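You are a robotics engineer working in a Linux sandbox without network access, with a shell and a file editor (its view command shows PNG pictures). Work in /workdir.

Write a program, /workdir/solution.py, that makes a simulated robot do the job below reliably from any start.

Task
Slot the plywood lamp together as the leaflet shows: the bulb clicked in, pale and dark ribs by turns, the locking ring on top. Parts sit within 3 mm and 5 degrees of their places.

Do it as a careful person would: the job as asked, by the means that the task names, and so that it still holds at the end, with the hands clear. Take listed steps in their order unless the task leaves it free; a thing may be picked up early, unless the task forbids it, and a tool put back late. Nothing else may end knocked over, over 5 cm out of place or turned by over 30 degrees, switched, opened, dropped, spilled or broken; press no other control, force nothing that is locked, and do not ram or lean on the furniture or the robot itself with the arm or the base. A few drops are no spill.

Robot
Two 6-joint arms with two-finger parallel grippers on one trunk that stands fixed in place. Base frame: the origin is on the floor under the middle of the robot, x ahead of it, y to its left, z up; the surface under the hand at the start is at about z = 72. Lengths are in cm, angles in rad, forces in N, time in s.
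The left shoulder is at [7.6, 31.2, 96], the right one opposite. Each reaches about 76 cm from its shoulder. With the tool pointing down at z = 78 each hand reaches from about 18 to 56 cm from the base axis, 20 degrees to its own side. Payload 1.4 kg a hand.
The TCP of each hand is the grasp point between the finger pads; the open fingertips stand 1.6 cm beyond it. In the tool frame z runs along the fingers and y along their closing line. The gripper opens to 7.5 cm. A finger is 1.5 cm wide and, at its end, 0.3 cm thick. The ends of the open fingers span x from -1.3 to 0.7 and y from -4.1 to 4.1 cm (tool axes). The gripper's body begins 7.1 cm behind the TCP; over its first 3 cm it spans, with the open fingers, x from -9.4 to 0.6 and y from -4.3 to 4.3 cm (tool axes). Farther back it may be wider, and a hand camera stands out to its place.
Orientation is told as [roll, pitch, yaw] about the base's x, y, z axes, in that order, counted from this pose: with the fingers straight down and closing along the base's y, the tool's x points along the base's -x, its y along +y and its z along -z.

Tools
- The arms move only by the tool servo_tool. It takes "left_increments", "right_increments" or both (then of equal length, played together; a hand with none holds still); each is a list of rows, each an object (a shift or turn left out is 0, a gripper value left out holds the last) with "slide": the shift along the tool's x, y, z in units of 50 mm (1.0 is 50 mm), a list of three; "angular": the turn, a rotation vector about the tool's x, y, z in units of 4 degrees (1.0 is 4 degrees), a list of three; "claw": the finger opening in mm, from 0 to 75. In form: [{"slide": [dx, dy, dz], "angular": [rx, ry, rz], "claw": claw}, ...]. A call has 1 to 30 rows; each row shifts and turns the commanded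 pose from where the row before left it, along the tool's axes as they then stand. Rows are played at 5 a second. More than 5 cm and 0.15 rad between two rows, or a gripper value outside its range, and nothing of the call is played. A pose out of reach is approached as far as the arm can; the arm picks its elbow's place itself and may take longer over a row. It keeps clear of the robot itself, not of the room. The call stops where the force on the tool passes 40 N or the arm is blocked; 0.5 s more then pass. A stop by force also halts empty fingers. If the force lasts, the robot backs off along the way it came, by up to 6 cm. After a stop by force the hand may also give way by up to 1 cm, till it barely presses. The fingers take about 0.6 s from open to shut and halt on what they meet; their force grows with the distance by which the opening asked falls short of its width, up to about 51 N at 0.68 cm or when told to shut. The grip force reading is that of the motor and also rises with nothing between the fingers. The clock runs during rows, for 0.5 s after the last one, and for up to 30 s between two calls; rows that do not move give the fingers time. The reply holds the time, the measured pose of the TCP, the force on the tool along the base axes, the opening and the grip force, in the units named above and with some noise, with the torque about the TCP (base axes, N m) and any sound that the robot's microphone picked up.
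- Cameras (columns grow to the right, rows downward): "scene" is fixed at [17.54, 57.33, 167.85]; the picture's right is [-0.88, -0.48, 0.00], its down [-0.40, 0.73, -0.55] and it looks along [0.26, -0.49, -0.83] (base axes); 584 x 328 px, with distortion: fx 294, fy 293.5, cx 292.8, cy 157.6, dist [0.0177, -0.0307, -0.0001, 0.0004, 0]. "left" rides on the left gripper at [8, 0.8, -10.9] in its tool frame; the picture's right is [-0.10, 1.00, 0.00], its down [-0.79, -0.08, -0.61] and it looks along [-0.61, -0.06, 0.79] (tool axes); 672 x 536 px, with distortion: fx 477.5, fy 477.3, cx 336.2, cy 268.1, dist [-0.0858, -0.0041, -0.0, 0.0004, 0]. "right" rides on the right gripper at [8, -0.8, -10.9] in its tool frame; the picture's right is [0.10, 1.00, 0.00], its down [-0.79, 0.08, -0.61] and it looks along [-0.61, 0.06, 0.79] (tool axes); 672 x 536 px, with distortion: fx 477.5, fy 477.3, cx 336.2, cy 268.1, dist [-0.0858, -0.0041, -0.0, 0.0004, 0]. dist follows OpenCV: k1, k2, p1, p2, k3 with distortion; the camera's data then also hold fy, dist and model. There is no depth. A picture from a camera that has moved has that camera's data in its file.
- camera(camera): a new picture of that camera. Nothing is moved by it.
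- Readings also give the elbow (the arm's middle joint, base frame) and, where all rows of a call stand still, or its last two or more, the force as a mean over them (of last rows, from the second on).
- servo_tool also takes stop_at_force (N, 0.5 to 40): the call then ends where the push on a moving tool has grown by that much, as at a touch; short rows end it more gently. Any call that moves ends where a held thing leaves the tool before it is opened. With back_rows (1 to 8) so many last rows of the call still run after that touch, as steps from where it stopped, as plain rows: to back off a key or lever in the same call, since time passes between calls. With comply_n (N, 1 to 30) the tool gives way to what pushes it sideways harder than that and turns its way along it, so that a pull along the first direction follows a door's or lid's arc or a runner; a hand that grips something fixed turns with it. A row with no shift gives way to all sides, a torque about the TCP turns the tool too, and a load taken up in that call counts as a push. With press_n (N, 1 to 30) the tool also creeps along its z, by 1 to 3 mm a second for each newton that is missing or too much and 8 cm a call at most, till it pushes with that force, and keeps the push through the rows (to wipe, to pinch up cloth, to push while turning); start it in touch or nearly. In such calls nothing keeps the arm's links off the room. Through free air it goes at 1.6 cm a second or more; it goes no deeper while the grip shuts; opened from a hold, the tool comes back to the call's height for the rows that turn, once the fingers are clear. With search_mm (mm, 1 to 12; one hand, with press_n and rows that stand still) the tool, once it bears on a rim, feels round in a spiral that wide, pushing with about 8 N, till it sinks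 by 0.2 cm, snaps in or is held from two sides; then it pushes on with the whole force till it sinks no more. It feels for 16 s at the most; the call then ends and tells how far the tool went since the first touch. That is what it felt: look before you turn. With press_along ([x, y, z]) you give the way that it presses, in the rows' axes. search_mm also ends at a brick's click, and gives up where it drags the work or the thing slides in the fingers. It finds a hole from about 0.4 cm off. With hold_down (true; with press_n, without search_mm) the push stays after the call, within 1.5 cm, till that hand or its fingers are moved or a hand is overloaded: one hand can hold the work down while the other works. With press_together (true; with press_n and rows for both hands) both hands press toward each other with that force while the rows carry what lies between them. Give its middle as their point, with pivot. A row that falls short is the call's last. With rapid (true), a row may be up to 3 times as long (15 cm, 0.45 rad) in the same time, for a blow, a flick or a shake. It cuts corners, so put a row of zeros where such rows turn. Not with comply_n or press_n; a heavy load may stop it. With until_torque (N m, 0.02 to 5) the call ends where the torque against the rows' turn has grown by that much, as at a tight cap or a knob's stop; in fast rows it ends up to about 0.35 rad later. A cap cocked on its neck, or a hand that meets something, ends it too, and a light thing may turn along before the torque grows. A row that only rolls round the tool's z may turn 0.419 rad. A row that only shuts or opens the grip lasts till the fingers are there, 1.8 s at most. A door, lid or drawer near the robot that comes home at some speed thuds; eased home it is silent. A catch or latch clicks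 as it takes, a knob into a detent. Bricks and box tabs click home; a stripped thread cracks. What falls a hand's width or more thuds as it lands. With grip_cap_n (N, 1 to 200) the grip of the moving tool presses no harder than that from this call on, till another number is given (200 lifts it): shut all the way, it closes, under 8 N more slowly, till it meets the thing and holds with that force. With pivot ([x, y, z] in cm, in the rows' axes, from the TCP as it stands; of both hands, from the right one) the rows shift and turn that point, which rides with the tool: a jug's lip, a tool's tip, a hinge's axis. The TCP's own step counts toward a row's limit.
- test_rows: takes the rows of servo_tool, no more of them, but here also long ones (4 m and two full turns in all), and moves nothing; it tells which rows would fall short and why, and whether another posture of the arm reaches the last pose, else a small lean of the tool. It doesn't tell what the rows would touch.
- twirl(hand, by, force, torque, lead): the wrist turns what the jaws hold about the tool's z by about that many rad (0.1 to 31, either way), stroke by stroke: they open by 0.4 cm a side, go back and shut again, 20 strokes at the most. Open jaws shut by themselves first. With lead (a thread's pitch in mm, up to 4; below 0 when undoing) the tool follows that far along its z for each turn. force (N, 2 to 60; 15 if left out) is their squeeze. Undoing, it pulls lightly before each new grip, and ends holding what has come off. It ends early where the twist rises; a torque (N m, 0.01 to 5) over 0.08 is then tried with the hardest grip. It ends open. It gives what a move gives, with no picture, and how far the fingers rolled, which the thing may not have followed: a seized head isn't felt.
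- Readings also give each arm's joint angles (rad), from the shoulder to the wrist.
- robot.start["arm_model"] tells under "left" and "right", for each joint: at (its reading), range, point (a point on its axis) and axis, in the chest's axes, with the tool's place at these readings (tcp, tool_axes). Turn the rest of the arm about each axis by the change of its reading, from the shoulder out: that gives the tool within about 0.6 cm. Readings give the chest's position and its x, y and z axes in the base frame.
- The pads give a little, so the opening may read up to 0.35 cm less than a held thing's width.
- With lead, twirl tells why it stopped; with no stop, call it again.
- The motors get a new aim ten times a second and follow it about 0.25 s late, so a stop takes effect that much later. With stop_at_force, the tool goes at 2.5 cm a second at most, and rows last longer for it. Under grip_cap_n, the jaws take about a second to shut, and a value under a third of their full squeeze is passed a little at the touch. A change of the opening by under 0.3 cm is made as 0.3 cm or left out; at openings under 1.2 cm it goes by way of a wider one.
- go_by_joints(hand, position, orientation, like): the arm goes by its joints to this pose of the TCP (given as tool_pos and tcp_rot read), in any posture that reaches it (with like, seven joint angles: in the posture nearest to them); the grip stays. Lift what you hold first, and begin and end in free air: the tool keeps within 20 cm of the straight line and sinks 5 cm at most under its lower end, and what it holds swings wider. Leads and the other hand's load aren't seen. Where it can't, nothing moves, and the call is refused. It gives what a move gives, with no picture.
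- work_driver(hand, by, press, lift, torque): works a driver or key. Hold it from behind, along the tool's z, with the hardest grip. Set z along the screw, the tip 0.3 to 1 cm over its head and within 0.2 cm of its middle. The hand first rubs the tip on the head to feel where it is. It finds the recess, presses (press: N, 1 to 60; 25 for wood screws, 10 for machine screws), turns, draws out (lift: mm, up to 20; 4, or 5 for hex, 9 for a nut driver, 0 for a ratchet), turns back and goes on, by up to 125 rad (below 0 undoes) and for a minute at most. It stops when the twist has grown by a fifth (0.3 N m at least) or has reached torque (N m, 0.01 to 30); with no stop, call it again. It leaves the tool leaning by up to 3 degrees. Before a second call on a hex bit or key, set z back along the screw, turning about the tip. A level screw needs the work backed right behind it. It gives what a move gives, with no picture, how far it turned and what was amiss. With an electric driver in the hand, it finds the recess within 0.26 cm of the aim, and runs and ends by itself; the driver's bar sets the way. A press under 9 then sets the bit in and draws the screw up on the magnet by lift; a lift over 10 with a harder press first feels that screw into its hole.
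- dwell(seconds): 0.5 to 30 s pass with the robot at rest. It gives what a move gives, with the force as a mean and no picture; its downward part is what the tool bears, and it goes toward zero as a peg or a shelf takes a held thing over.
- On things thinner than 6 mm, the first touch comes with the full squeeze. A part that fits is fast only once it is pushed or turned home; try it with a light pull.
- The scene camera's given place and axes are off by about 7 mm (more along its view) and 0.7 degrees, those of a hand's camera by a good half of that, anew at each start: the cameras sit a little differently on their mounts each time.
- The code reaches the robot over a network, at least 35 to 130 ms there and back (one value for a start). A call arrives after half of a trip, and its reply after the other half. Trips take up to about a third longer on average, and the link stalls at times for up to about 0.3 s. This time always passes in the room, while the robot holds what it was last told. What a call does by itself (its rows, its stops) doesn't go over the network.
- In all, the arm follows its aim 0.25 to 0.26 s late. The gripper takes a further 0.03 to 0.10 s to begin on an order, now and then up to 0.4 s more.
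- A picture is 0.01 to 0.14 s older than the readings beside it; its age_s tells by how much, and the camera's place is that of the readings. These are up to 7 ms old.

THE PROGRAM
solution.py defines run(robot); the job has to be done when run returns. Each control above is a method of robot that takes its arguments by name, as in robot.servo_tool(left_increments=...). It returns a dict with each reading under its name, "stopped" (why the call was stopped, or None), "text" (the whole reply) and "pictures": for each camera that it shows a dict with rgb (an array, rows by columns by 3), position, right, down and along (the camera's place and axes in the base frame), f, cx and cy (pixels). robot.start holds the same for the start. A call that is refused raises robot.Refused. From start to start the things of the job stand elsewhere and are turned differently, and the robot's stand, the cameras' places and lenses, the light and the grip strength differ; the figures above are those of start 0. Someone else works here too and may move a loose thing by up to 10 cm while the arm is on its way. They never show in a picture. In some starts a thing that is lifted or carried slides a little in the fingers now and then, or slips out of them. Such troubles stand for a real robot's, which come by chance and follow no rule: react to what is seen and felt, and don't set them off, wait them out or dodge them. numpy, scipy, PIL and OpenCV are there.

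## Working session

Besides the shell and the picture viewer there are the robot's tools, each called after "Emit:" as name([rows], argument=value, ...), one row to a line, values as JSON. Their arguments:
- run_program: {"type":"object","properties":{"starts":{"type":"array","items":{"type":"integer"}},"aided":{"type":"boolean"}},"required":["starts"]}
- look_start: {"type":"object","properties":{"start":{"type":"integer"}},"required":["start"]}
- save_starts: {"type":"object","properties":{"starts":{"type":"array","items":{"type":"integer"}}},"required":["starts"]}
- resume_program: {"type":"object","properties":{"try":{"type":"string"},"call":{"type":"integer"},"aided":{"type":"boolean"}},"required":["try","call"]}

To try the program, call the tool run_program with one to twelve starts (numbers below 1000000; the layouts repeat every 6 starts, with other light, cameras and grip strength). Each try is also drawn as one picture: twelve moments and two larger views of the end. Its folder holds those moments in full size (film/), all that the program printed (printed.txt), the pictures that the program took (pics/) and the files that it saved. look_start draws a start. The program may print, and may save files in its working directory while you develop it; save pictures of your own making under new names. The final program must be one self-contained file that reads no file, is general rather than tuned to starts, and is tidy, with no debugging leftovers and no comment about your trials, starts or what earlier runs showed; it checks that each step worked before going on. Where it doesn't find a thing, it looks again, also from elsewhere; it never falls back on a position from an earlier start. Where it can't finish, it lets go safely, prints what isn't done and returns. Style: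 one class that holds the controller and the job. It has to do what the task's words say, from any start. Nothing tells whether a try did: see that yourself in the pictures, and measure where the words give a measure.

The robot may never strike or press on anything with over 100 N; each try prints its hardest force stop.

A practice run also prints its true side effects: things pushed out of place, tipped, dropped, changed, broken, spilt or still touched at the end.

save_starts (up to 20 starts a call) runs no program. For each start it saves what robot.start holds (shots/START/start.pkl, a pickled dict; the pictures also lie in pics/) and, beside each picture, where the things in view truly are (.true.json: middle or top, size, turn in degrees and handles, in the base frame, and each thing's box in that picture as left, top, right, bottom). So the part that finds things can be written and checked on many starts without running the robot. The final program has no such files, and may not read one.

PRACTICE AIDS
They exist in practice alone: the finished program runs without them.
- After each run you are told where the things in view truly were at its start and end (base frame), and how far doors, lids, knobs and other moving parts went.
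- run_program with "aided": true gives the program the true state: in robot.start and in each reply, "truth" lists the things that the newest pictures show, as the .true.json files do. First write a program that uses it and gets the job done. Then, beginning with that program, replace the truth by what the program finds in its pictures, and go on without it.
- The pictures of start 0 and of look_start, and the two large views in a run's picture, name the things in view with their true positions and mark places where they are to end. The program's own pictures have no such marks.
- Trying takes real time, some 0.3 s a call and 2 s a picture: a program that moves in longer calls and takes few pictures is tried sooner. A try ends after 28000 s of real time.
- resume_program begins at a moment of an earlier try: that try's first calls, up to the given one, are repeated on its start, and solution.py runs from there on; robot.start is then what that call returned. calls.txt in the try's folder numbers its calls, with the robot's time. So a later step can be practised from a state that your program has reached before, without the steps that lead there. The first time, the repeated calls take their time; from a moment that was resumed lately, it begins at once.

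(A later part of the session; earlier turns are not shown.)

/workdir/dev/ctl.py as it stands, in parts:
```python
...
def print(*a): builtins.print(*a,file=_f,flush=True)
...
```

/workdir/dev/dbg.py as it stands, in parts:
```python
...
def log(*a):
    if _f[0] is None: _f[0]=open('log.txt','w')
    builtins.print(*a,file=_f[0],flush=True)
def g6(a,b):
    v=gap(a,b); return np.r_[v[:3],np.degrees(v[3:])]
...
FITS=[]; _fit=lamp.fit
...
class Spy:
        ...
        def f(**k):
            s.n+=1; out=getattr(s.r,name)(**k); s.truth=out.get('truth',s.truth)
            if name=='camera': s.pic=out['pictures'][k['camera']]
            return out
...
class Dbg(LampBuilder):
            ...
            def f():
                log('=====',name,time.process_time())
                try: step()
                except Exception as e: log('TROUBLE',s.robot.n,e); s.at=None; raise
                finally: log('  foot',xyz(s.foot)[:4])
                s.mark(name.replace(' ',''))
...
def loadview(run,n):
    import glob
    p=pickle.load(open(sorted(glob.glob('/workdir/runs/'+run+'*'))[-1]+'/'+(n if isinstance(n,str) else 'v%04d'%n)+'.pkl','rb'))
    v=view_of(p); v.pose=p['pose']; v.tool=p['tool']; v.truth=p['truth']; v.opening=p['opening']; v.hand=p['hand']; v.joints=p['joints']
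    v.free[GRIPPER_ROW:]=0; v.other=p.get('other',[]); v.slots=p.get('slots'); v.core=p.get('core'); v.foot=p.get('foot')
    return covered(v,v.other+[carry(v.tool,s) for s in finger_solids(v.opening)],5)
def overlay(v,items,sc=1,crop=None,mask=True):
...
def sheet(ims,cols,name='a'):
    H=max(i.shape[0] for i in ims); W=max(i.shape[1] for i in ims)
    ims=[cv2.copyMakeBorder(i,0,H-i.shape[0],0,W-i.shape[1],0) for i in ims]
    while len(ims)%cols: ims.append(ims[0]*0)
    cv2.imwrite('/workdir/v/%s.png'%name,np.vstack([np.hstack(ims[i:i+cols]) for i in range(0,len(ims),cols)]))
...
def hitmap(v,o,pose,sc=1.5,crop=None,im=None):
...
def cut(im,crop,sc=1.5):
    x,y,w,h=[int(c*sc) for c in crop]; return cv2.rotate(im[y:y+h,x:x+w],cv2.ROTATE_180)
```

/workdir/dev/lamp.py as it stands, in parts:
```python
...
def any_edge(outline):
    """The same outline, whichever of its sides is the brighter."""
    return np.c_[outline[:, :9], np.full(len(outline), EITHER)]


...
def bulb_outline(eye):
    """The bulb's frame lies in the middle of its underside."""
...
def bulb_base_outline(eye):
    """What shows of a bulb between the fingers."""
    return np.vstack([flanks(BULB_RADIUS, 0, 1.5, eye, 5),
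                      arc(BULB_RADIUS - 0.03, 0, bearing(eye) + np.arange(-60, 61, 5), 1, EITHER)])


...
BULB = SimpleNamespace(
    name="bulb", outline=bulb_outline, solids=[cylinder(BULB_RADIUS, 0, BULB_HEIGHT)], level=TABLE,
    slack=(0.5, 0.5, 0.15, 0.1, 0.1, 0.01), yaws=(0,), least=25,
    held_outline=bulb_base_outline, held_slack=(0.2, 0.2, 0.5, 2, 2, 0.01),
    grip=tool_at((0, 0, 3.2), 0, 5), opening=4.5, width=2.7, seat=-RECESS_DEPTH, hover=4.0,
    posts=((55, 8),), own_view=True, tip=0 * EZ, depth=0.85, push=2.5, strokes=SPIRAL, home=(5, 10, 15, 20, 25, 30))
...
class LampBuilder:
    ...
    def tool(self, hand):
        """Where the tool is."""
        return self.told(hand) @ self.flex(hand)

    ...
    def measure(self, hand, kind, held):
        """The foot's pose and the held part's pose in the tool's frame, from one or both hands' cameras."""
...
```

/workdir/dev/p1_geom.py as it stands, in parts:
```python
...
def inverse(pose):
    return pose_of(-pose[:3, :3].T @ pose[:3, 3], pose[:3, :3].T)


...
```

```bash
cd /workdir; cat dev/p4_ctl.py; cat dev/dbg.py; sed -n 275,290p dev/p5_job.py
```

```text
Trouble = RuntimeError


class LampBuilder:
    """Drives both arms, keeps track of the parts and builds the lamp.

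    Poses are true poses in the base frame; `told` marks what the robot itself reports."""

    def __init__(self, robot):
        self.robot = robot
        self.reply = robot.start
        self.chain = {hand: chain_of(robot.start, hand) for hand in HANDS}
        self.faults = {hand: np.zeros(10) for hand in HANDS}
        self.command = {hand: self.told(hand) for hand in HANDS}
        self.told_mount = {hand: inverse(self.told(hand)) @ camera_pose(robot.start["pictures"][hand]) for hand in HANDS}
        self.mount = dict(self.told_mount)
        self.lead = np.eye(4)  # by how much the working hand is aimed beyond its goal, against friction
        self.foot = shift(42, 0, TABLE + FOOT_HEIGHT)
        self.first_foot = self.foot
        self.loose = {}  # where each part that is still to be picked was last seen, by name
        self.racks = {}  # on each hand's side: its pose, and its ribs from the lamp outward
        self.fitted = []  # the names of the parts that are in the lamp, ribs apart
        self.slots = []  # of the foot, that hold a rib
        self.load = None  # the part in a hand: that hand, the part's kind and the way it has come
        self.watched = None  # the last view of a held part from the other hand

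    @property
    def core(self):
        return CORE[:len(self.fitted)]

    # -------------------------------------------------------------- moving

    def told(self, hand):
        return pose_of(self.reply[hand + "_tool_pos"],
                       Rotation.from_euler("xyz", self.reply[hand + "_tcp_rot"]).as_matrix() @ TOOL_DOWN)

    def joints(self, hand):
        return np.array(self.reply[hand + "_joint angles"])[JOINTS]

    def opening(self, hand):
        return self.reply[hand + "_width"]

    def flex(self, hand, joints=None):
        return flex(self.chain[hand], self.joints(hand) if joints is None else joints, self.faults[hand])

    def tool(self, hand):
        """Where the tool is."""
        return self.told(hand) @ self.flex(hand)

    def aim(self, hand):
        """Where the tool is told to be."""
        return self.command[hand] @ self.flex(hand)

    def command_for(self, hand, goal, joints):
        """The command that brings the tool to a true pose, its joint angles and their margin."""
        for _ in range(3):
            command = goal @ inverse(self.flex(hand, joints))
            joints, margin = solve_joints(self.chain[hand], command, joints)
        return command, joints, margin

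    def margin(self, hand, goal):
        """How easily the hand reaches a pose (rad from a joint limit; negative: not at all)."""
        return self.command_for(hand, goal, solve_joints(self.chain[hand], goal)[0])[2]

    def rows_for(self, hand, path, step, twist):
        """Servo rows along straight legs through the poses of `path`, and the commands they reach."""
        rows, commands = [], []
        start, command, joints = self.aim(hand), self.command[hand], self.joints(hand)
        for goal in path:
            leg = gap(start, goal)
            count = int(np.ceil(max(np.linalg.norm(leg[:3]) / step, np.linalg.norm(leg[3:]) / np.radians(twist), 1e-3)))
            for k in range(1, count + 1):
                target, joints, margin = self.command_for(hand, between(start, goal, k / count), joints)
                if margin < 0.005:
                    return None, None
                change, command = gap(command, target), target
                rows.append({"slide": list(change[:3] / 5), "angular": list(np.degrees(change[3:]) / 4)})
                commands.append(command)
            start = goal
        return rows, commands

    def move(self, hand, path, step=3.0, twist=6.0, claw=None, rest=0, **options):
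        """Follow a path at `step` cm and `twist` degrees a row; False if it was not played to its end."""
        rows, commands = self.rows_for(hand, path, step, twist)
        if rows is None:
            return False
        if claw is not None:
            rows[0]["claw"] = 10 * claw
        rows, commands = rows + [{}] * rest, commands + commands[-1:] * rest
        for k in range(0, len(rows), 30):
            self.reply = self.robot.servo_tool(**{hand + "_increments": rows[k:k + 30]}, **options)
            self.command[hand] = commands[k:k + 30][-1]
            if self.reply["stopped"] or "out of reach" in self.reply["text"]:
                self.command[hand] = self.told(hand)
                return False
        return True

    def reaches(self, hand, path):
        """Whether the robot would play a path to its end."""
        rows = self.rows_for(hand, path, 12, 30)[0]
        return rows is not None and "would fall short" not in self.robot.test_rows(**{hand + "_increments": rows[:30]})["text"]

    def follow(self, hand, path, step=3.0, twist=6.0, claw=None):
        if not self.move(hand, path, step, twist, claw, rest=1):
            raise Trouble(f"the {hand} hand was kept from its goal")

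    def above(self, hand, pose, height=CLEAR):
        """A pose lifted clear of all parts, the fingers tilted outward as far as the wrist needs it."""
        poses = [raised(pose, height) @ spin(-tilt, EY) for tilt in (0, 6, 12, 18)]
        return next((pose for pose in poses if self.margin(hand, pose) > 0.05), poses[0])

    def route(self, hand, goal):
        return [self.above(hand, self.aim(hand)), self.above(hand, goal), goal]

    def go(self, hand, goal, claw):
        """Take an empty hand to a pose, passing over all parts."""
        route = self.route(hand, goal)
        if self.aim(hand)[2, 3] < CLEAR - 1:
            self.follow(hand, route[:1])
        self.follow(hand, route[1:], claw=claw)
        lag = gap(self.told(hand), self.command[hand])
        if np.linalg.norm(lag[:3]) > 0.8 or np.linalg.norm(lag[3:]) > 0.025:  # count was lost at a stop
            self.command[hand] = self.told(hand)

    def creep(self, hand, path, step=0.4, twist=1.5):
        self.follow(hand, [self.lead @ goal for goal in path], step, twist)

    def approach(self, hand, stages, step=0.5):
        """Go through poses one by one, making up for the lag seen at each."""
        self.lead = np.eye(4)
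        for stage, gain in zip(stages, (1.0, 0.8, 0.6, 0.6, 0.6)):
            self.creep(hand, [stage], step, 2.0)
            tool = self.tool(hand)
            self.lead = between(tool, stage, gain) @ inverse(tool) @ self.lead

    def pushing(self, hand, goal, point, force):
        """The aim with which the soft arm, held at `goal`, pushes with `force` (N) at `point`."""
        joints = self.joints(hand)
        pose, points, axes = forward(self.chain[hand], joints)
        torques = np.cross(axes, point - points) @ force / 100
        return forward(self.chain[hand], joints + torques / STIFFNESS)[0] @ inverse(pose) @ goal

    def grip(self, hand, opening, force=200):
        self.reply = self.robot.servo_tool(**{hand + "_increments": [{"claw": 10 * opening}]}, grip_cap_n=force)
        return self.opening(hand)

    # -------------------------------------------------------------- looking

    def look(self, hand):
        view = view_of(self.robot.camera(camera=hand)["pictures"][hand])
        view.hand, view.joints, view.opening = hand, self.joints(hand), self.opening(hand)
        view.other = [carry(self.tool(OTHER[hand]), solid) for solid in hand_solids(self.opening(OTHER[hand]))]
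        return self.place_view(view)

    def place_view(self, view):
        """Give a view its true pose and mask both hands, by the present calibration."""
        hand = view.hand
        view.tool = view.told @ inverse(self.told_mount[hand]) @ self.flex(hand, view.joints)
        view.pose = view.tool @ self.mount[hand]
        view.free = np.ones_like(view.free)
        view.free[GRIPPER_ROW:] = 0
        return covered(view, view.other + [carry(view.tool, solid) for solid in finger_solids(view.opening)], 5)

    def viewpoint(self, hand, target, yaw, tilt, distance, angle=24.0, roll=0.0):
        """Tool pose above all parts that shows `target` at `angle` degrees from the fingers' direction."""
        axes = tool_at((0, 0, 0), yaw, tilt) @ spin(roll, EX)
        sight = carry(axes, [-np.sin(np.radians(angle)), 0, np.cos(np.radians(angle))])
        pose = pose_of(target) @ axes @ pose_of(-self.mount[hand][:3, 3])
        return pose_of(-sight * max(distance, (pose[2, 3] - CLEAR) / sight[2])) @ pose

    def calibrate_mount(self, hand, views):
        """Where the camera sits on the hand, from the fingers' silhouette."""
        brightest = np.minimum(np.max([view.layers[BRIGHT] for view in views], axis=0), 130)
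        blend = SimpleNamespace(**{**vars(views[0]), "layers": (brightest, 0 * brightest), "pose": np.eye(4),
                                   "free": np.ones_like(views[0].free)})
        outline = placed(inverse(self.told_mount[hand]), finger_outline(blend.opening))
        result = fit([blend], lambda eye: outline, np.eye(4), (0.3, 0.3, 0.5, 0.2, 0.2, 0.2), (40, 25, 15, 8, 4, 2, 2))
        if result.share < 0.6:
            raise Trouble(f"the {hand} camera does not show its fingers")
        self.mount[hand] = self.told_mount[hand] @ inverse(result.pose)

    def calibrate_arms(self, sightings):
        """Both arms' joint offsets and sag, from sightings (view, foot in the camera's frame)."""
        def foot_from(view, relative, faults):
            hand = view.hand
            bend = flex(self.chain[hand], view.joints, faults[HANDS.index(hand)])
            return view.told @ inverse(self.told_mount[hand]) @ bend @ self.mount[hand] @ relative

        def misses(x):
            foot, faults = first @ shift(x[20], x[21]) @ spin(x[22]), x[:20].reshape(2, 10)
            errors = np.array([gap(foot, foot_from(*sighting, faults)) for sighting in sightings])
            return np.r_[(errors / [0.12, 0.12, 0.12, 0.004, 0.004, 0.004]).ravel(), x[:20] / spread]

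        def unturned(view, relative):
            yaw = bearing((inverse(first) @ foot_from(view, relative, none))[:2, 0])
            return view, relative @ spin(wrap(yaw, 30) - yaw)

        spread, none = np.tile(np.radians([1.5, 3, 3, 4, 3, 4, 2, 1.5, 1.5, 1.5]), 2), np.zeros((2, 10))
        first = upright(foot_from(*sightings[0], none), TABLE + FOOT_HEIGHT)
        sightings = [unturned(*sighting) for sighting in sightings]
        result = least_squares(misses, np.zeros(23), x_scale=np.r_[spread, 1, 1, 1])
        self.faults = dict(zip(HANDS, result.x[:20].reshape(2, 10)))
        self.foot = first @ shift(*result.x[20:22]) @ spin(result.x[22])
        return np.abs(result.fun[:-20]).max()

    def circle_foot(self, hand):
        """Look at the foot from several sides, above all parts; returns the views and sightings."""
        views, sightings = [], []
        for yaw, tilt, roll, angle in ((40, 12, 0, 22), (5, 12, 0, 22), (15, 25, 12, 18), (40, 30, 0, 14),
                                       (70, 20, -10, 18), (80, 12, 0, 22), (40, 18, 0, 30)):
            goal = self.viewpoint(hand, self.foot[:3, 3], -SIDE[hand] * yaw, tilt, 20, angle, SIDE[hand] * roll)
            if self.move(hand, [goal], claw=7.5, rest=1):
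                views.append(self.look(hand))
                foot = spot_foot(views[-1])
                if foot is not None:
                    sightings.append((views[-1], inverse(views[-1].pose) @ foot))
                    self.foot = upright(foot, TABLE + FOOT_HEIGHT)
        return views, sightings

    def park(self, hand):
        self.go(hand, tool_at((30, 42 * SIDE[hand], CLEAR + 2), 0, 10), 7.5)

    def calibrate(self):
        """Learn both arms' faults from pictures of the foot; returns these pictures."""
        views, sightings = [], []
        self.park("right")
        for hand in HANDS:
            own_views, own_sightings = self.circle_foot(hand)
            if len(own_sightings) < 3:
                raise Trouble(f"the {hand} camera does not find the lamp's foot")
            self.calibrate_mount(hand, own_views)
            views, sightings = views + own_views, sightings + own_sightings
            self.park(hand)
        self.calibrate_arms(sightings)
        self.first_foot = self.foot
        return [self.place_view(view) for view in views]

    def locate(self, view, outline_of, guess, slack, radius=0.0, yaws=(0,)):
        """Fit a thing to a view, after a search round the guess if a radius is given."""
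        starts = search(view, outline_of, guess, radius, yaws) if radius else [guess]
        return max((fit([view], outline_of, start, slack) for start in starts), key=lambda result: result.hits)
import pickle, builtins, time, sys
import numpy as np, cv2
import lamp
from lamp import *
np.set_printoptions(precision=2,suppress=True,linewidth=220)
_f=[None]
def log(*a):
    if _f[0] is None: _f[0]=open('log.txt','w')
    builtins.print(*a,file=_f[0],flush=True)
def g6(a,b):
    v=gap(a,b); return np.r_[v[:3],np.degrees(v[3:])]
def w6(a,b):
    v=(gap(a,b).reshape(2,3)@a[:3,:3].T).ravel(); return np.r_[v[:3],np.degrees(v[3:])]
def xyz(p): return np.r_[p[:3,3],bearing(p[:2,0]),np.degrees(np.arccos(min(1,abs(p[2,2]))))]
FITS=[]; _fit=lamp.fit
def _spyfit(*a,**k):
    r=_fit(*a,**k); FITS.append(r); del FITS[:-100]; return r
lamp.fit=_spyfit
class Spy:
    "counts calls like calls.txt and keeps the last picture"
    def __init__(s,r): s.r=r; s.start=r.start; s.Refused=r.Refused; s.n=0; s.truth=r.start.get('truth'); s.pic=None
    def __getattr__(s,name):
        def f(**k):
            s.n+=1; out=getattr(s.r,name)(**k); s.truth=out.get('truth',s.truth)
            if name=='camera': s.pic=out['pictures'][k['camera']]
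            return out
        return f
STATE=('chain','faults','command','told_mount','mount','foot')
class Dbg(LampBuilder):
    verbose=False
    def __init__(s,robot,state=None):
        robot=Spy(robot); s.tag=''
        if state is None: super().__init__(robot)
        else:
            s.__dict__.update(pickle.load(open('/workdir/runs/'+state+'.state','rb'))); s.robot=robot; robot.n=s.calls
    def mark(s,name):
        s.calls=s.robot.n
        d={k:v for k,v in s.__dict__.items() if k not in('robot','watched')}
        pickle.dump(d,open(name+'.state','wb')); log('MARK',name,'call',s.calls)
    def note(s,hand,what=''):
        ex=[l for l in s.reply['text'].split('\n') if not l.startswith(('t:','left_','right_','chest')) and 'joints allow' not in l and not l.startswith(('stops so far','stopped in'))]
        log(' ',s.robot.n,what,hand[0],'at',s.tool(hand)[:3,3],'lag',w6(s.aim(hand),s.tool(hand)),'F',s.reply[hand+'_force'],'w',s.opening(hand),(s.reply['stopped'] or '')[:90],ex or '')
    def move(s,hand,path,*a,**k):
        n=s.robot.n; ok=super().move(hand,path,*a,**k)
        if n==s.robot.n: log('  UNREACHABLE',hand,xyz(path[-1]))
        elif s.verbose or not ok or 'sound' in s.reply['text'] or 'heard' in s.reply['text']: s.note(hand)
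        return ok
    def grip(s,hand,*a,**k):
        w=super().grip(hand,*a,**k)
        if s.verbose: s.note(hand,'grip')
        return w
    def look(s,hand,name=None):
        v=super().look(hand); v.n=s.robot.n
        p=dict(s.robot.pic); p.update(other=v.other,slots=list(s.slots),core=list(s.core),foot=s.foot,pose=v.pose,tool=v.tool,hand=hand,opening=v.opening,joints=v.joints,truth=s.robot.truth,mount=s.mount[hand])
        pickle.dump(p,open((name or 'v%04d'%s.robot.n)+'.pkl','wb'))
        return v
    def jlag(s,hand,what=''):
        "joint lag (deg) and joint torque from the force reading"
        p,pts,ax=forward(s.chain[hand],s.joints(hand)); J=np.c_[np.cross(ax,p[:3,3]-pts),ax].T
        lag=np.linalg.solve(J,(gap(s.told(hand),s.command[hand]).reshape(2,3)@s.told(hand)[:3,:3].T).ravel())
        tau=J.T@np.r_[np.array(s.reply[hand+'_force'])/100,s.reply[hand+'_wrist_torque']]
        log('   J',what,np.degrees(lag),tau); return lag,tau
    def locate(s,view,o,guess,slack,radius=0.0,yaws=(0,)):
        r=super().locate(view,o,guess,slack,radius,yaws)
        if s.verbose or r.share<.66: log('   locate',getattr(o,'__name__',''),getattr(view,'n',''),'r',radius,w6(guess,r.pose),r.hits,round(r.share,2))
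        return r
    def measure(s,hand,kind,held,*a,**k):
        foot,new=super().measure(hand,kind,held,*a,**k); pose=s.tool(hand)@new; r=min(FITS[-72:],key=lambda r: np.abs(r.pose-pose).max()); p=inverse(foot)@pose; p=spin(-30*round(bearing(p[:2,0])/30))@p
        log('   measure',kind.name,s.robot.n,g6(held,new),r.hits,round(r.share,2),'in foot',g6(pose_of(kind.tip),p@pose_of(kind.tip)),s.truth_near(kind,pose)); return foot,new
    def truth_near(s,kind,pose):
        rs=[x for x in s.robot.truth or [] if kind.name in x['name']]
        if not rs: return ''
        x=min(rs,key=lambda x: np.linalg.norm(np.array(x['centre'])-carry(pose,[7.75,0,7.95]))); return 'TRUE',x['centre'],x['yaw'],x['tilt']
    def seek(s,hand,kind,place,goal):
        s.at=(place,goal,kind); s.where(hand,'before'); ok=super().seek(hand,kind,place,goal); s.at=None; log('   seek',kind.name,ok); return ok
    at=None
    def where(s,hand,what=''):
        place,goal,kind=s.at; t=place@pose_of(kind.tip); log('    >',s.robot.n,what,g6(t,s.tool(hand)@inverse(goal)@t),s.reply[hand+'_force'])
    def creep(s,hand,*a,**k):
        super().creep(hand,*a,**k)
        if s.at: s.where(hand)
    def press(s,hand,tip,goal,forces):
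        s.at=(pose_of(tip),goal,BULB); ok=super().press(hand,tip,goal,forces); s.at=None; return ok
    def steps_left(s):
        def wrap_(name,step):
            def f():
                log('=====',name,time.process_time())
                try: step()
                except Exception as e: log('TROUBLE',s.robot.n,e); s.at=None; raise
                finally: log('  foot',xyz(s.foot)[:4])
                s.mark(name.replace(' ',''))
            return f
        return [(n,wrap_(n,f)) for n,f in super().steps_left()]
    def prepare(s):
        super().prepare(); log({k:xyz(p)[:3] for k,p in s.loose.items()},[(xyz(r.pose)[:4],round(r.paleness,2)) for r in s.racks.values()])
    def locate_rack(s,rack,view,*a):
        r=super().locate_rack(rack,view,*a); log('   rack',view.n,xyz(r.pose),r.hits,round(r.share,2)); return r
    def sweep(s,kind):
        log('  SWEEP',kind.name); super().sweep(kind)
    def grasp(s,hand,kind,o,pose,grip):
        held=super().grasp(hand,kind,o,pose,grip)
        log('  grasp',kind.name,s.robot.n,'yaw',round(bearing(-s.tool(hand)[:2,0])),None if held is None else g6(grip,inverse(held)),s.opening(hand)); return held
    def see_wheel(s,view,foot,seat):
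        out=super().see_wheel(view,foot,seat); w,p=FITS[-1],foot@seat; log('   wheel',view.n,g6(p,w.pose),w.hits,round(w.share,2),'' if out is not None else 'NONE'); return out
    def slide_foot(s,hand,held):
        v=s.verbose; s.verbose=True; log('  slide to',s.work_place(s.rib_hands()[0])); super().slide_foot(hand,held); s.verbose=v
    def swing(s,hand,held,target):
        n=s.robot.n; a=xyz(s.foot); super().swing(hand,held,target); log('  swing',s.robot.n-n,'calls from',a[:4],'target',xyz(target)[:4],'got',xyz(s.foot)[:4])
    def inspect(s,hand,kind,*a,**k):
        e=super().inspect(hand,kind,*a,**k); log('  inspect',kind.name,s.robot.n,None if e is None else g6(np.eye(4),e)); return e
    def reaches(s,hand,path):
        ok=super().reaches(hand,path)
        if not ok: log('  not reachable',hand,xyz(path[-1]))
        return ok
    def true(s,name,k=0): return [x for x in s.robot.truth if x['name']==name][k]
def loadview(run,n):
    import glob
    p=pickle.load(open(sorted(glob.glob('/workdir/runs/'+run+'*'))[-1]+'/'+(n if isinstance(n,str) else 'v%04d'%n)+'.pkl','rb'))
    v=view_of(p); v.pose=p['pose']; v.tool=p['tool']; v.truth=p['truth']; v.opening=p['opening']; v.hand=p['hand']; v.joints=p['joints']
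    v.free[GRIPPER_ROW:]=0; v.other=p.get('other',[]); v.slots=p.get('slots'); v.core=p.get('core'); v.foot=p.get('foot')
    return covered(v,v.other+[carry(v.tool,s) for s in finger_solids(v.opening)],5)
def overlay(v,items,sc=1,crop=None,mask=True):
    im=v.rgb.astype(np.uint8)[...,::-1].copy()
    if mask: im[(cv2.dilate(v.free,np.ones((3,3)))>0)&(v.free==0)]=(255,128,0)
    im=cv2.resize(im,None,fx=sc,fy=sc,interpolation=cv2.INTER_CUBIC)
    for outline_of,pose in items:
        o=outline_of((inverse(pose)@v.pose)[:3,3]); uv,n=draw(v,o,inverse(v.pose)@pose)
        for (a,b),k in zip(uv,o[:,9]):
            if abs(a)<2000 and abs(b)<2000: cv2.circle(im,(int(((a+.5)*sc-.5)*16),int(((b+.5)*sc-.5)*16)),16,[(0,255,0),(255,0,255),(0,0,255),(0,200,255)][int(k)],-1,cv2.LINE_AA,4)
    if crop is not None: x,y,w,h=[int(c*sc) for c in crop]; im=im[max(y,0):max(y,0)+h,max(x,0):max(x,0)+w]
    return cv2.rotate(im,cv2.ROTATE_180)
def sheet(ims,cols,name='a'):
    H=max(i.shape[0] for i in ims); W=max(i.shape[1] for i in ims)
    ims=[cv2.copyMakeBorder(i,0,H-i.shape[0],0,W-i.shape[1],0) for i in ims]
    while len(ims)%cols: ims.append(ims[0]*0)
    cv2.imwrite('/workdir/v/%s.png'%name,np.vstack([np.hstack(ims[i:i+cols]) for i in range(0,len(ims),cols)]))
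def replaced(run,state='cal'):
    "views of a run, placed with the calibration of a saved state"
    import glob
    d=sorted(glob.glob('/workdir/runs/'+run+'*'))[-1]
    c=LampBuilder.__new__(LampBuilder); c.__dict__.update(pickle.load(open(d+'/'+state+'.state','rb')))
    out=[]
    for f in sorted(glob.glob(d+'/v*.pkl')):
        n=int(f[-8:-4])
        if n<c.calls: v=c.place_view(loadview(run,n)); v.n=n; out.append(v)
    return c,out
def hitmap(v,o,pose,sc=1.5,crop=None,im=None):
    if im is None:
        im=v.rgb.astype(np.uint8)[...,::-1].copy(); im=np.clip(255*(im/255.)**0.7,0,255).astype(np.uint8)
        im[(cv2.dilate(v.free,np.ones((3,3)))>0)&(v.free==0)]=(255,128,0)
        im=cv2.resize(im,None,fx=sc,fy=sc,interpolation=cv2.INTER_CUBIC)
    rel=inverse(v.pose)@pose; ol=o(inverse(rel)[:3,3]); uv,n=draw(v,ol,rel); seen=is_free(v,uv)
    m=find_edges(v,ol,rel,2); u2=pixels(v,carry(rel,m.points)); hit=u2[np.abs(((m.target-u2)*m.normal).sum(1))<1]
    for p,c in [(p,(0,0,255)) for p in uv[seen]]+[(p,(0,255,0)) for p in hit]:
        cv2.circle(im,(int(((p[0]+.5)*sc-.5)*16),int(((p[1]+.5)*sc-.5)*16)),22,c,-1,cv2.LINE_AA,4)
    return im
def cut(im,crop,sc=1.5):
    x,y,w,h=[int(c*sc) for c in crop]; return cv2.rotate(im[y:y+h,x:x+w],cv2.ROTATE_180)

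    def insert(self, hand, kind, foot, held, seat):
        """Sink the part that has just been measured over its seat into it; returns its pose in the tool's frame."""
        for offset in ((0, 0), (0, 0.1), (0, -0.1), (0.12, 0), (-0.12, 0), (0.1, 0.2), (0.1, -0.2), (0.25, 0), (0, 0)):
            place = foot @ seat @ shift(*offset)
            goal = place @ inverse(held)
            self.approach(hand, [shift(z=kind.depth + height) @ goal for height in (0.75, 0.5, 0.25)])
            if self.seek(hand, kind, place, goal):
                clicked = self.press(hand, carry(place, kind.tip), goal, kind.home)
                if clicked if kind is BULB else self.is_home(hand, kind, foot, held, seat):
                    self.load.trail = []
                    return held
            self.creep(hand, [self.tool(hand), shift(z=kind.depth + 1.2) @ goal])
            foot, held = self.measure(hand, kind, held)
        raise Trouble(f"the {kind.name} does not go into its place")
```

```bash
cd /workdir/dev; grep -v "^    >" ../runs/025_start9/log.txt | sed -n 1,60p | cut -c1-260
```

```text
===== finding the parts 0.333566113
   locate ring_outline 3 r 50 [ 37.29 -25.82  -0.06   0.11   0.48  -0.  ] 37 0.24
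   locate ring_outline 5 r 50 [31.74  1.21 -0.21  0.02  0.15 -0.  ] 27 0.27
   locate ring_outline 7 r 50 [28.98  4.98 -0.24 -0.39 -0.53 -0.  ] 30 0.26
   locate ring_outline 9 r 50 [41.09 -0.62 -0.29 -1.21  1.99  0.  ] 40 0.19
   locate ring_outline 11 r 50 [30.55  0.65  0.24 -1.43 -1.2   0.  ] 22 0.25
   locate ring_outline 13 r 50 [ 34.05 -16.54  -0.12  -0.1    0.1   -0.  ] 22 0.27
{'bulb': array([ 32.39, -19.62,  72.01]), 'tube': array([ 57.44, -10.19,  88.07]), 'wheel': array([ 38.36, -30.73,  73.4 ]), 'ring': array([39.71, 23.73, 73.4 ])} [(array([ 62.24,  23.58,  73.78, 174.33]), np.float32(0.59)), (array([  59.02,  -30.04,   73.98, 
  foot [40.59 -5.36 74.4  -2.47]
MARK findingtheparts call 35
===== bulb 41.654972027
  grasp bulb 50 yaw 21 [-0.04 -0.01  0.09 -0.11 -0.1  -0.14] 2.66
   measure bulb 54 [ 0.23  0.16 -0.77 -1.97  5.26  0.01] 34 0.56 in foot [ 0.3  -0.35  2.03 -2.16  5.19 -0.91] 
   measure bulb 59 [ 0.05  0.03 -0.09 -0.26  1.29 -0.  ] 35 0.56 in foot [ 0.24  0.06  1.28 -0.31  0.46  0.25] 
   seek bulb True
   measure bulb 73 [ 0.54  0.31 -0.74  1.26 -2.17  0.02] 43 0.66 in foot [ 0.2   0.4  -0.9   1.45 -1.33 -0.01] 
   seek bulb True
   measure bulb 88 [-0.26 -0.23  0.25 -2.49  5.2  -0.02] 38 0.6 in foot [-0.26  0.01  0.68 -2.85  5.29  0.06] 
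   seek bulb True
   measure bulb 102 [-0.09 -0.03  0.07 -1.09  1.11  0.  ] 42 0.67 in foot [-0.13 -0.26  0.35 -0.8   1.39  0.13] 
   seek bulb True
   measure bulb 116 [-0.18 -0.06  0.22 -0.64  0.7   0.  ] 40 0.65 in foot [-0.13 -0.05  0.54 -0.78  0.74  0.25] 
   seek bulb True
   measure bulb 139 [-0.15 -0.07  0.17  0.42  0.24 -0.  ] 36 0.58 in foot [-0.47 -0.11  0.37  1.05  0.71 -0.02] 
   seek bulb True
   measure bulb 153 [ 0.68  0.35 -0.72  0.67 -1.63 -0.03] 41 0.63 in foot [ 0.38  0.37 -0.88  0.1  -0.97 -0.06] 
   seek bulb True
   measure bulb 168 [-0.02 -0.02 -0.05 -0.51  1.21 -0.  ] 38 0.58 in foot [-0.12 -0.23  0.35 -0.29  1.56  0.22] 
   seek bulb True
   measure bulb 182 [-0.34 -0.19  0.41 -0.58  0.2   0.  ] 39 0.61 in foot [-0.42 -0.02  0.57 -0.91  0.71  0.1 ] 
   seek bulb True
   measure bulb 196 [-0.29 -0.12  0.35  0.01 -0.03 -0.  ] 37 0.6 in foot [-0.63 -0.09  0.35 -0.03  0.59  0.18] 
TROUBLE 196 the bulb does not go into its place
  foot [40.55 -5.34 74.4  -2.59]
===== bulb 48.436481454
  grasp bulb 216 yaw 21 [-0.01 -0.02 -0.09 -0.16 -0.1  -0.  ] 2.66
   measure bulb 220 [-0.12 -0.07  0.13 -0.67  0.58 -0.  ] 46 0.92 in foot [ 0.17 -0.61  3.06 -0.57  0.4  -1.19] 
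   measure bulb 225 [-0.04  0.    0.04  0.25  0.18 -0.  ] 46 0.94 in foot [-0.14  0.13  0.87  0.33  0.35  0.18] 
   seek bulb True
  233  r at [40.45 -5.16 75.78] lag [ 3.17  2.13  4.9   4.01 -5.96 -0.24] F [0.2, 0.7, 18.3] w 2.66  ['heard: snap']
  slide to [44.  -2.5 74.4]
  235  r at [41.72 -3.93 76.02] lag [-4.16 -3.32 -0.89 -7.42  9.57 -0.73] F [-8.3, -6.4, -0.6] w 2.66  
  236  r at [42.48 -3.5  76.06] lag [-4.11 -3.21 -0.79 -7.1   9.58 -0.75] F [-7.7, -4.2, 1.4] w 2.66  
  237  r at [42.91 -3.02 76.06] lag [-4.06 -3.25 -1.05 -7.47  9.64 -0.69] F [-7.1, -3.8, 0.0] w 2.66  
  238  r at [43.5  -2.73 76.08] lag [-4.15 -3.03 -1.3  -6.99  9.95 -0.7 ] F [-6.7, -4.1, -1.1] w 2.66  
  239  r at [43.21 -2.81 75.88] lag [ 2.08  1.53  4.49  2.89 -4.31 -0.03] F [4.9, 3.5, 14.2] w 2.66  
  240  r at [43.17 -3.02 75.65] lag [ 3.92  2.59  7.31  4.81 -7.7  -0.09] F [-0.2, 1.0, 23.6] w 2.66  
  241  r at [43.32 -2.89 76.03] lag [ 0.35  0.27  0.64  0.72 -0.41 -0.4 ] F [-2.5, -1.3, 1.0] w 2.66  
   locate outline 247 r 0.0 [-0.02  0.23 -0.23 -0.32  0.25  0.  ] 11 0.58
   locate outline 249 r 0.0 [-0.08  0.01 -0.06  0.   -0.1  -0.  ] 2 0.4
TROUBLE 249 the bulb is not in its place
  foot [43.37 -3.14 74.4  -4.86]
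===== bulb 50.50535072
  SWEEP bulb
   locate bulb_outline 254 r 50 [-2.47 -3.88  0.03  0.   -0.    0.  ] 28 0.61
   locate bulb_outline 257 r 50 [-2.57 -4.85  0.    0.   -0.   -0.  ] 26 0.57
   locate bulb_outline 260 r 50 [28.28 12.92 -0.09  0.   -0.    0.  ] 27 0.59
   locate bulb_outline 266 r 50 [-2.12 -4.01 -0.01  0.   -0.   -0.  ] 25 0.6
   locate bulb_outline 269 r 50 [23.01 -3.75 -0.02 -0.    0.   -0.  ] 27 0.59
   locate bulb_outline 273 r 50 [-2.57 -2.05  0.03  0.   -0.   -0.  ] 26 0.57
```

```bash
cd /workdir/dev; cat rep.py; python3 - <<'E'
from dbg import *
ims=[]
for n in (53,54,58,59):
    v=loadview('025_start9',n); ims.append(overlay(v,[],1))
sheet(ims,2)
E
```

```text
"short report of runs: per step calls, measures, seeks, twists"
import sys,glob,re
for d in sorted(glob.glob('/workdir/runs/'+sys.argv[1]+'*')):
    try: L=open(d+'/log.txt').read().split('=====')
    except FileNotFoundError: continue
    print(d.split('/')[-1]); last=0
    for s in L:
        m=re.search(r'MARK \S+ call (\d+)',s); n=int(m[1]) if m else None
        num=lambda t:[float(x) for x in re.findall(r'-?\d+\.?\d*',t)]
        tw=[num(x)[5] for x in re.findall(r'wheel \d+ \[(.*?)\]',s)]
        me=[(num(a),float(c),num(b)) for a,c,b in re.findall(r'measure \w+ \d+ \[(.*?)\] \d+ (\S+) in foot \[(.*?)\]',s)]
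        ins=re.findall(r'inspect \w+ \d+ (.*)',s)
        print('  %-7s'%s.split('\n')[0].strip()[:6],n and n-last,'g',''.join('x' if 'None' in x else 'o' for x in re.findall(r'grasp .*',s)),
          's',''.join(x[0] for x in re.findall(r'seek \w+ (\w+)',s)),'m',len(me),me and 'sl %.1f sh %.2f z %.2f'%(max(sum(x*x for x in a[:3])**.5 for a,_,_ in me),min(c for _,c,_ in me),me[-1][2][2]) or '',
          ' '.join('%.1f'%t for t in tw),re.sub(' +',' ',' '.join(ins)),*[w for w in ('TROUBLE','SWEEP','NONE','UNREACH','not reach','stopped','thud','left the') if w in s])
        last=n or lastTraceback (most recent call last):
  File "<stdin>", line 4, in <module>
  File "/workdir/dev/dbg.py", line 118, in loadview
    p=pickle.load(open(sorted(glob.glob('/workdir/runs/'+run+'*'))[-1]+'/'+(n if isinstance(n,str) else 'v%04d'%n)+'.pkl','rb'))
                  ~~~~^^^^^^^^^^^^^^^^^^^^^^^^^^^^^^^^^^^^^^^^^^^^^^^^^^^^^^^^^^^^^^^^^^^^^^^^^^^^^^^^^^^^^^^^^^^^^^^^^^^^^^^^^
FileNotFoundError: [Errno 2] No such file or directory: '/workdir/runs/025_start9/v0053.pkl'
```

```bash
cd /workdir/dev; ls ../runs/025_start9/ | head -40 | tr '\n' ' '; python3 - <<'E'
from dbg import *
ims=[]
for n in (52,54,58,59):
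    v=loadview('025_start9',n); ims.append(overlay(v,[],1))
sheet(ims,2)
E
```

```text
calls.txt film film.png findingtheparts.state log.txt pics printed.txt solution.py v0003.pkl v0005.pkl v0007.pkl v0009.pkl v0011.pkl v0013.pkl v0015.pkl v0018.pkl v0020.pkl v0022.pkl v0024.pkl v0026.pkl v0028.pkl v0030.pkl v0033.pkl v0035.pkl v0039.pkl v0042.pkl v0047.pkl v0052.pkl v0054.pkl v0058.pkl v0059.pkl v0072.pkl v0073.pkl v0087.pkl v0088.pkl v0101.pkl v0102.pkl v0115.pkl v0116.pkl v0138.pkl 
```

View /workdir/v/a.png

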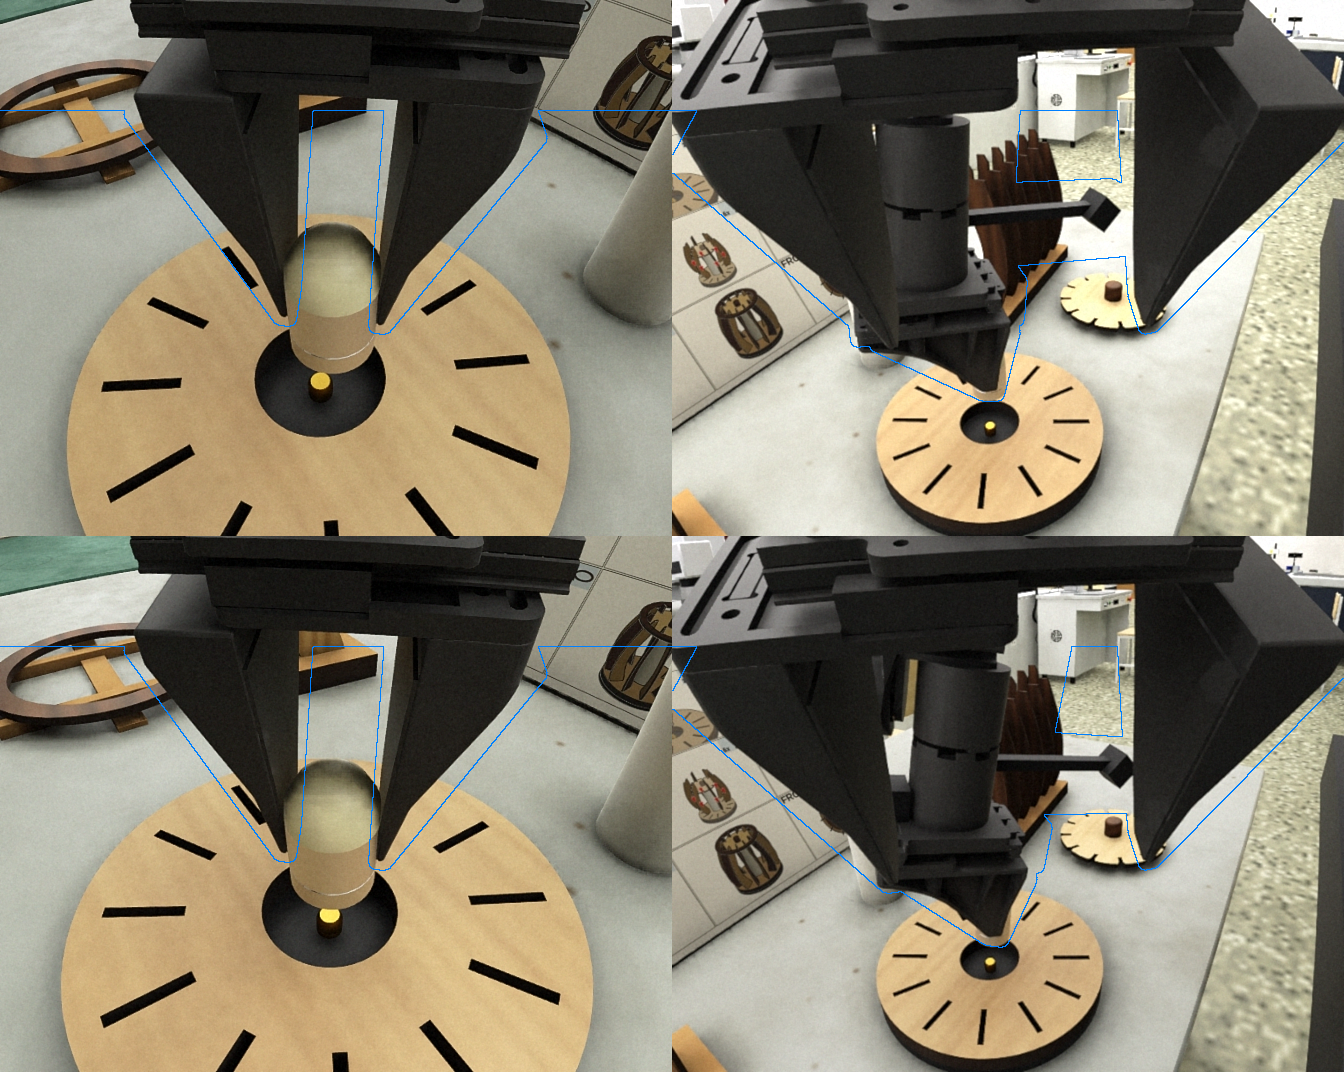

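```bash
cd /workdir/dev; ls ../runs/025_start9/ | grep v02 | head -12 | tr '\n' ' '; python3 - <<'E'
from dbg import *
ims=[]
grip=BULB.grip
for n in (47,52,58,72,218,224):
    v=loadview('025_start9',n)
    pose=v.tool@inverse(grip)
    im=hitmap(v,bulb_base_outline,pose,3)
    ims.append(cut(im,(260,130,160,220),3))
sheet(ims,3)
E
```

```text
v0205.pkl v0208.pkl v0213.pkl v0218.pkl v0220.pkl v0224.pkl v0225.pkl v0245.pkl v0247.pkl v0249.pkl v0254.pkl v0257.pkl 
```

View /workdir/v/a.png

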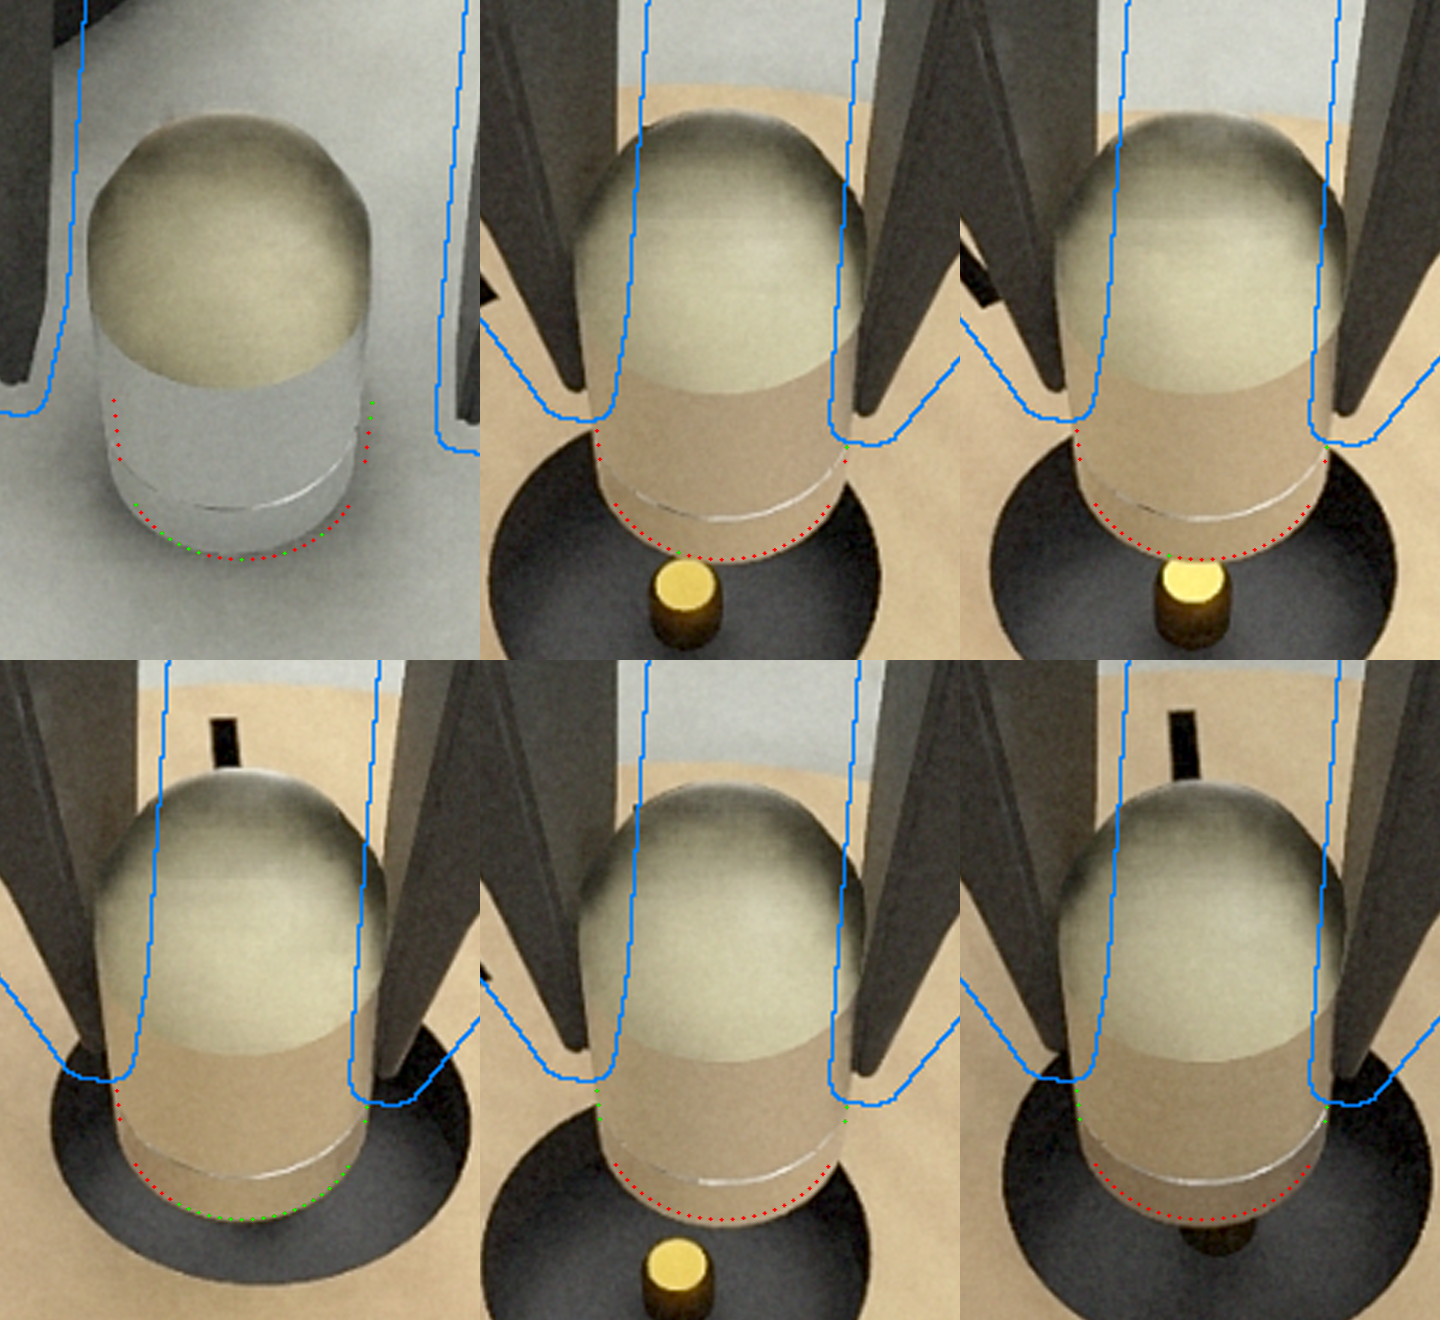

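```bash
cd /workdir/dev; cat > mtest.py <<'E'
"offline replay of in-hand measures"
from dbg import *
import glob,re,os
def cases(kindname,pat='02[45]_*'):
    for d in sorted(glob.glob('/workdir/runs/'+pat)):
        if not os.path.exists(d+'/log.txt'): continue
        ns=sorted(int(f[-8:-4]) for f in glob.glob(d+'/v*.pkl'))
        for m in re.finditer(r'measure %s (\d+) (.*)'%kindname,open(d+'/log.txt').read()):
            n=int(m[1]); yield d.split('/')[-1],n,ns[ns.index(n)-1],m[2]
class Off(LampBuilder):
    def __init__(s,views,kind):
        v=views[-1]; s.foot=v.foot; s.slots=v.slots; s.fitted=[0]*len(v.core); s.views=list(views); s.t=views[0].tool; s.kind=kind
    def tool(s,h): return s.t
    def look(s,h): return s.views.pop(0)
    def post_watch(s,*a): pass
    def holds(s,*a): return True
E
python3 - <<'E'
from mtest import *
def held_bulb(eye):
    return np.vstack([bulb_base_outline(eye),any_edge(bulb_outline(eye))])
import lamp
for run,n,m,txt in cases('bulb'):
    out=[]
    for o,sl in ((bulb_base_outline,(0.2,0.2,0.5,2,2,0.01)),(held_bulb,(0.2,0.08,0.5,1,2,0.01))):
        BULB.held_outline=o; BULB.held_slack=sl
        vs=[loadview(run,m),loadview(run,n)]; c=Off(vs,BULB); nominal=inverse(BULB.grip)
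        try:
            foot,h=c.measure(vs[0].hand,BULB,nominal); r=min(FITS[-72:],key=lambda r: np.abs(r.pose-c.t@h).max())
            out+= [g6(nominal,h)[:5],r.hits,round(r.share,2)]
        except Exception as e: out.append(e)
    print(run,n,*out)
E
```

```text
024_start3 54 [-0.18 -0.01  0.13  0.24  0.96] 46 0.96 [-0.18 -0.01  0.12 -0.36  0.92] 64 0.86
024_start3 59 [-0.18 -0.    0.14 -0.26  0.41] 47 0.96 [-0.18 -0.    0.12 -0.18  0.84] 69 0.92
024_start4 54 [-0.11 -0.02  0.14  0.38  0.74] 58 0.97 [-0.11 -0.02  0.14 -0.5   1.04] 84 0.89
024_start4 59 [-0.16 -0.02  0.18 -0.64  3.73] 49 0.94 [-0.11 -0.01  0.15 -0.37  0.98] 72 0.83
024_start5 54 [-0.32  0.01  0.17 -0.13  0.38] 59 0.95 [-0.32  0.    0.16 -0.36  1.13] 85 0.85
024_start5 59 [-0.33  0.01  0.18  0.06  0.87] 60 0.97 [-0.32  0.01  0.18 -0.33  0.95] 82 0.85
024_start6 54 [-0.2   0.01  0.06  0.31  0.97] 62 1.0 [-0.2   0.    0.05 -0.06  1.02] 79 0.9
024_start6 59 [-0.21  0.01  0.08  0.29  1.64] 60 0.98 [-0.2   0.    0.06  0.07  0.99] 76 0.87
025_start10 54 [-0.15  0.01  0.13  0.99  1.03] 57 0.95 [-0.15 -0.    0.12 -0.12  1.19] 79 0.82
025_start10 59 [-0.18  0.    0.16  0.34  1.27] 59 1.0 [-0.17 -0.01  0.15 -0.56  0.92] 80 0.85
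025_start11 54 [ 0.   -0.02  0.32 -0.42  1.27] 55 0.96 [ 0.02 -0.02  0.3  -0.5   0.85] 73 0.87
025_start11 59 [ 0.   -0.    0.34  0.31  0.75] 55 0.96 [ 0.01 -0.01  0.33 -0.45  0.62] 71 0.86
025_start12 54 [-0.06  0.01  0.07  0.13  1.23] 58 0.97 [-0.05  0.    0.05 -0.13  0.74] 75 0.85
025_start12 59 [-0.06 -0.    0.07 -0.46  1.02] 58 0.97 [-0.05  0.    0.06 -0.21  0.66] 77 0.89
025_start7 54 [-0.13 -0.01  0.11  0.1   0.99] 59 0.98 [-0.12 -0.02  0.1  -0.44  0.83] 84 0.97
025_start7 59 [-0.13 -0.02  0.12 -0.33  0.98] 55 0.95 [-0.12 -0.01  0.1  -0.24  0.84] 79 0.94
025_start8 54 [-0.19 -0.01  0.02 -0.11  0.74] 62 1.0 [-0.19 -0.01  0.01 -0.49  0.81] 81 0.93
025_start8 59 [-0.19 -0.01  0.03 -0.15  0.41] 60 0.97 [-0.19 -0.01  0.02 -0.35  0.82] 78 0.9
025_start9 54 [-0.01  0.03 -0.12  0.16  1.13] 30 0.57 [-0.17 -0.01  0.15 -0.41  1.82] 52 0.73
025_start9 59 [-0.26 -0.02  0.33 -0.68  0.73] 33 0.94 [-0.24 -0.01  0.27 -0.62  1.35] 55 0.76
025_start9 73 [-0.27 -0.01  0.35 -0.16  3.34] 42 0.93 [-0.2  -0.01  0.3  -0.67  0.2 ] 61 0.85
025_start9 88 [-0.27 -0.01  0.36 -0.14  0.78] 40 1.0 [-0.28 -0.01  0.35 -0.48  1.65] 61 0.9
025_start9 102 [-0.29 -0.01  0.35 -0.07  1.11] 41 0.95 [-0.3  -0.01  0.35 -0.63  2.15] 61 0.87
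025_start9 116 [-0.31  0.    0.36  0.28  1.23] 48 1.0 [-0.33 -0.01  0.37 -0.71  2.73] 61 0.84
025_start9 139 [-0.3   0.    0.37  0.38  0.98] 48 1.0 [-0.33 -0.01  0.37 -0.61  2.73] 64 0.88
025_start9 153 [-0.34 -0.    0.38 -0.08  4.16] 38 0.84 [-0.25  0.01  0.25 -0.37  2.97] 58 0.78
025_start9 168 [-0.3  -0.    0.37 -0.02  1.05] 44 0.92 [-0.32 -0.01  0.37 -0.64  2.67] 64 0.88
025_start9 182 [-0.3  -0.    0.37 -0.16  1.08] 49 1.0 [-0.32 -0.01  0.37 -0.78  2.67] 65 0.88
025_start9 196 [-0.31  0.    0.38  0.15  1.08] 45 0.98 [-0.34 -0.01  0.38 -0.5   3.17] 63 0.89
025_start9 220 [-0.16 -0.02  0.08 -0.6   0.74] 46 0.92 [-0.15 -0.01  0.06 -0.54  1.06] 67 0.87
025_start9 225 [-0.15 -0.01  0.1  -0.11  0.24] 43 0.91 [-0.15 -0.01  0.08 -0.5   0.79] 67 0.89
```

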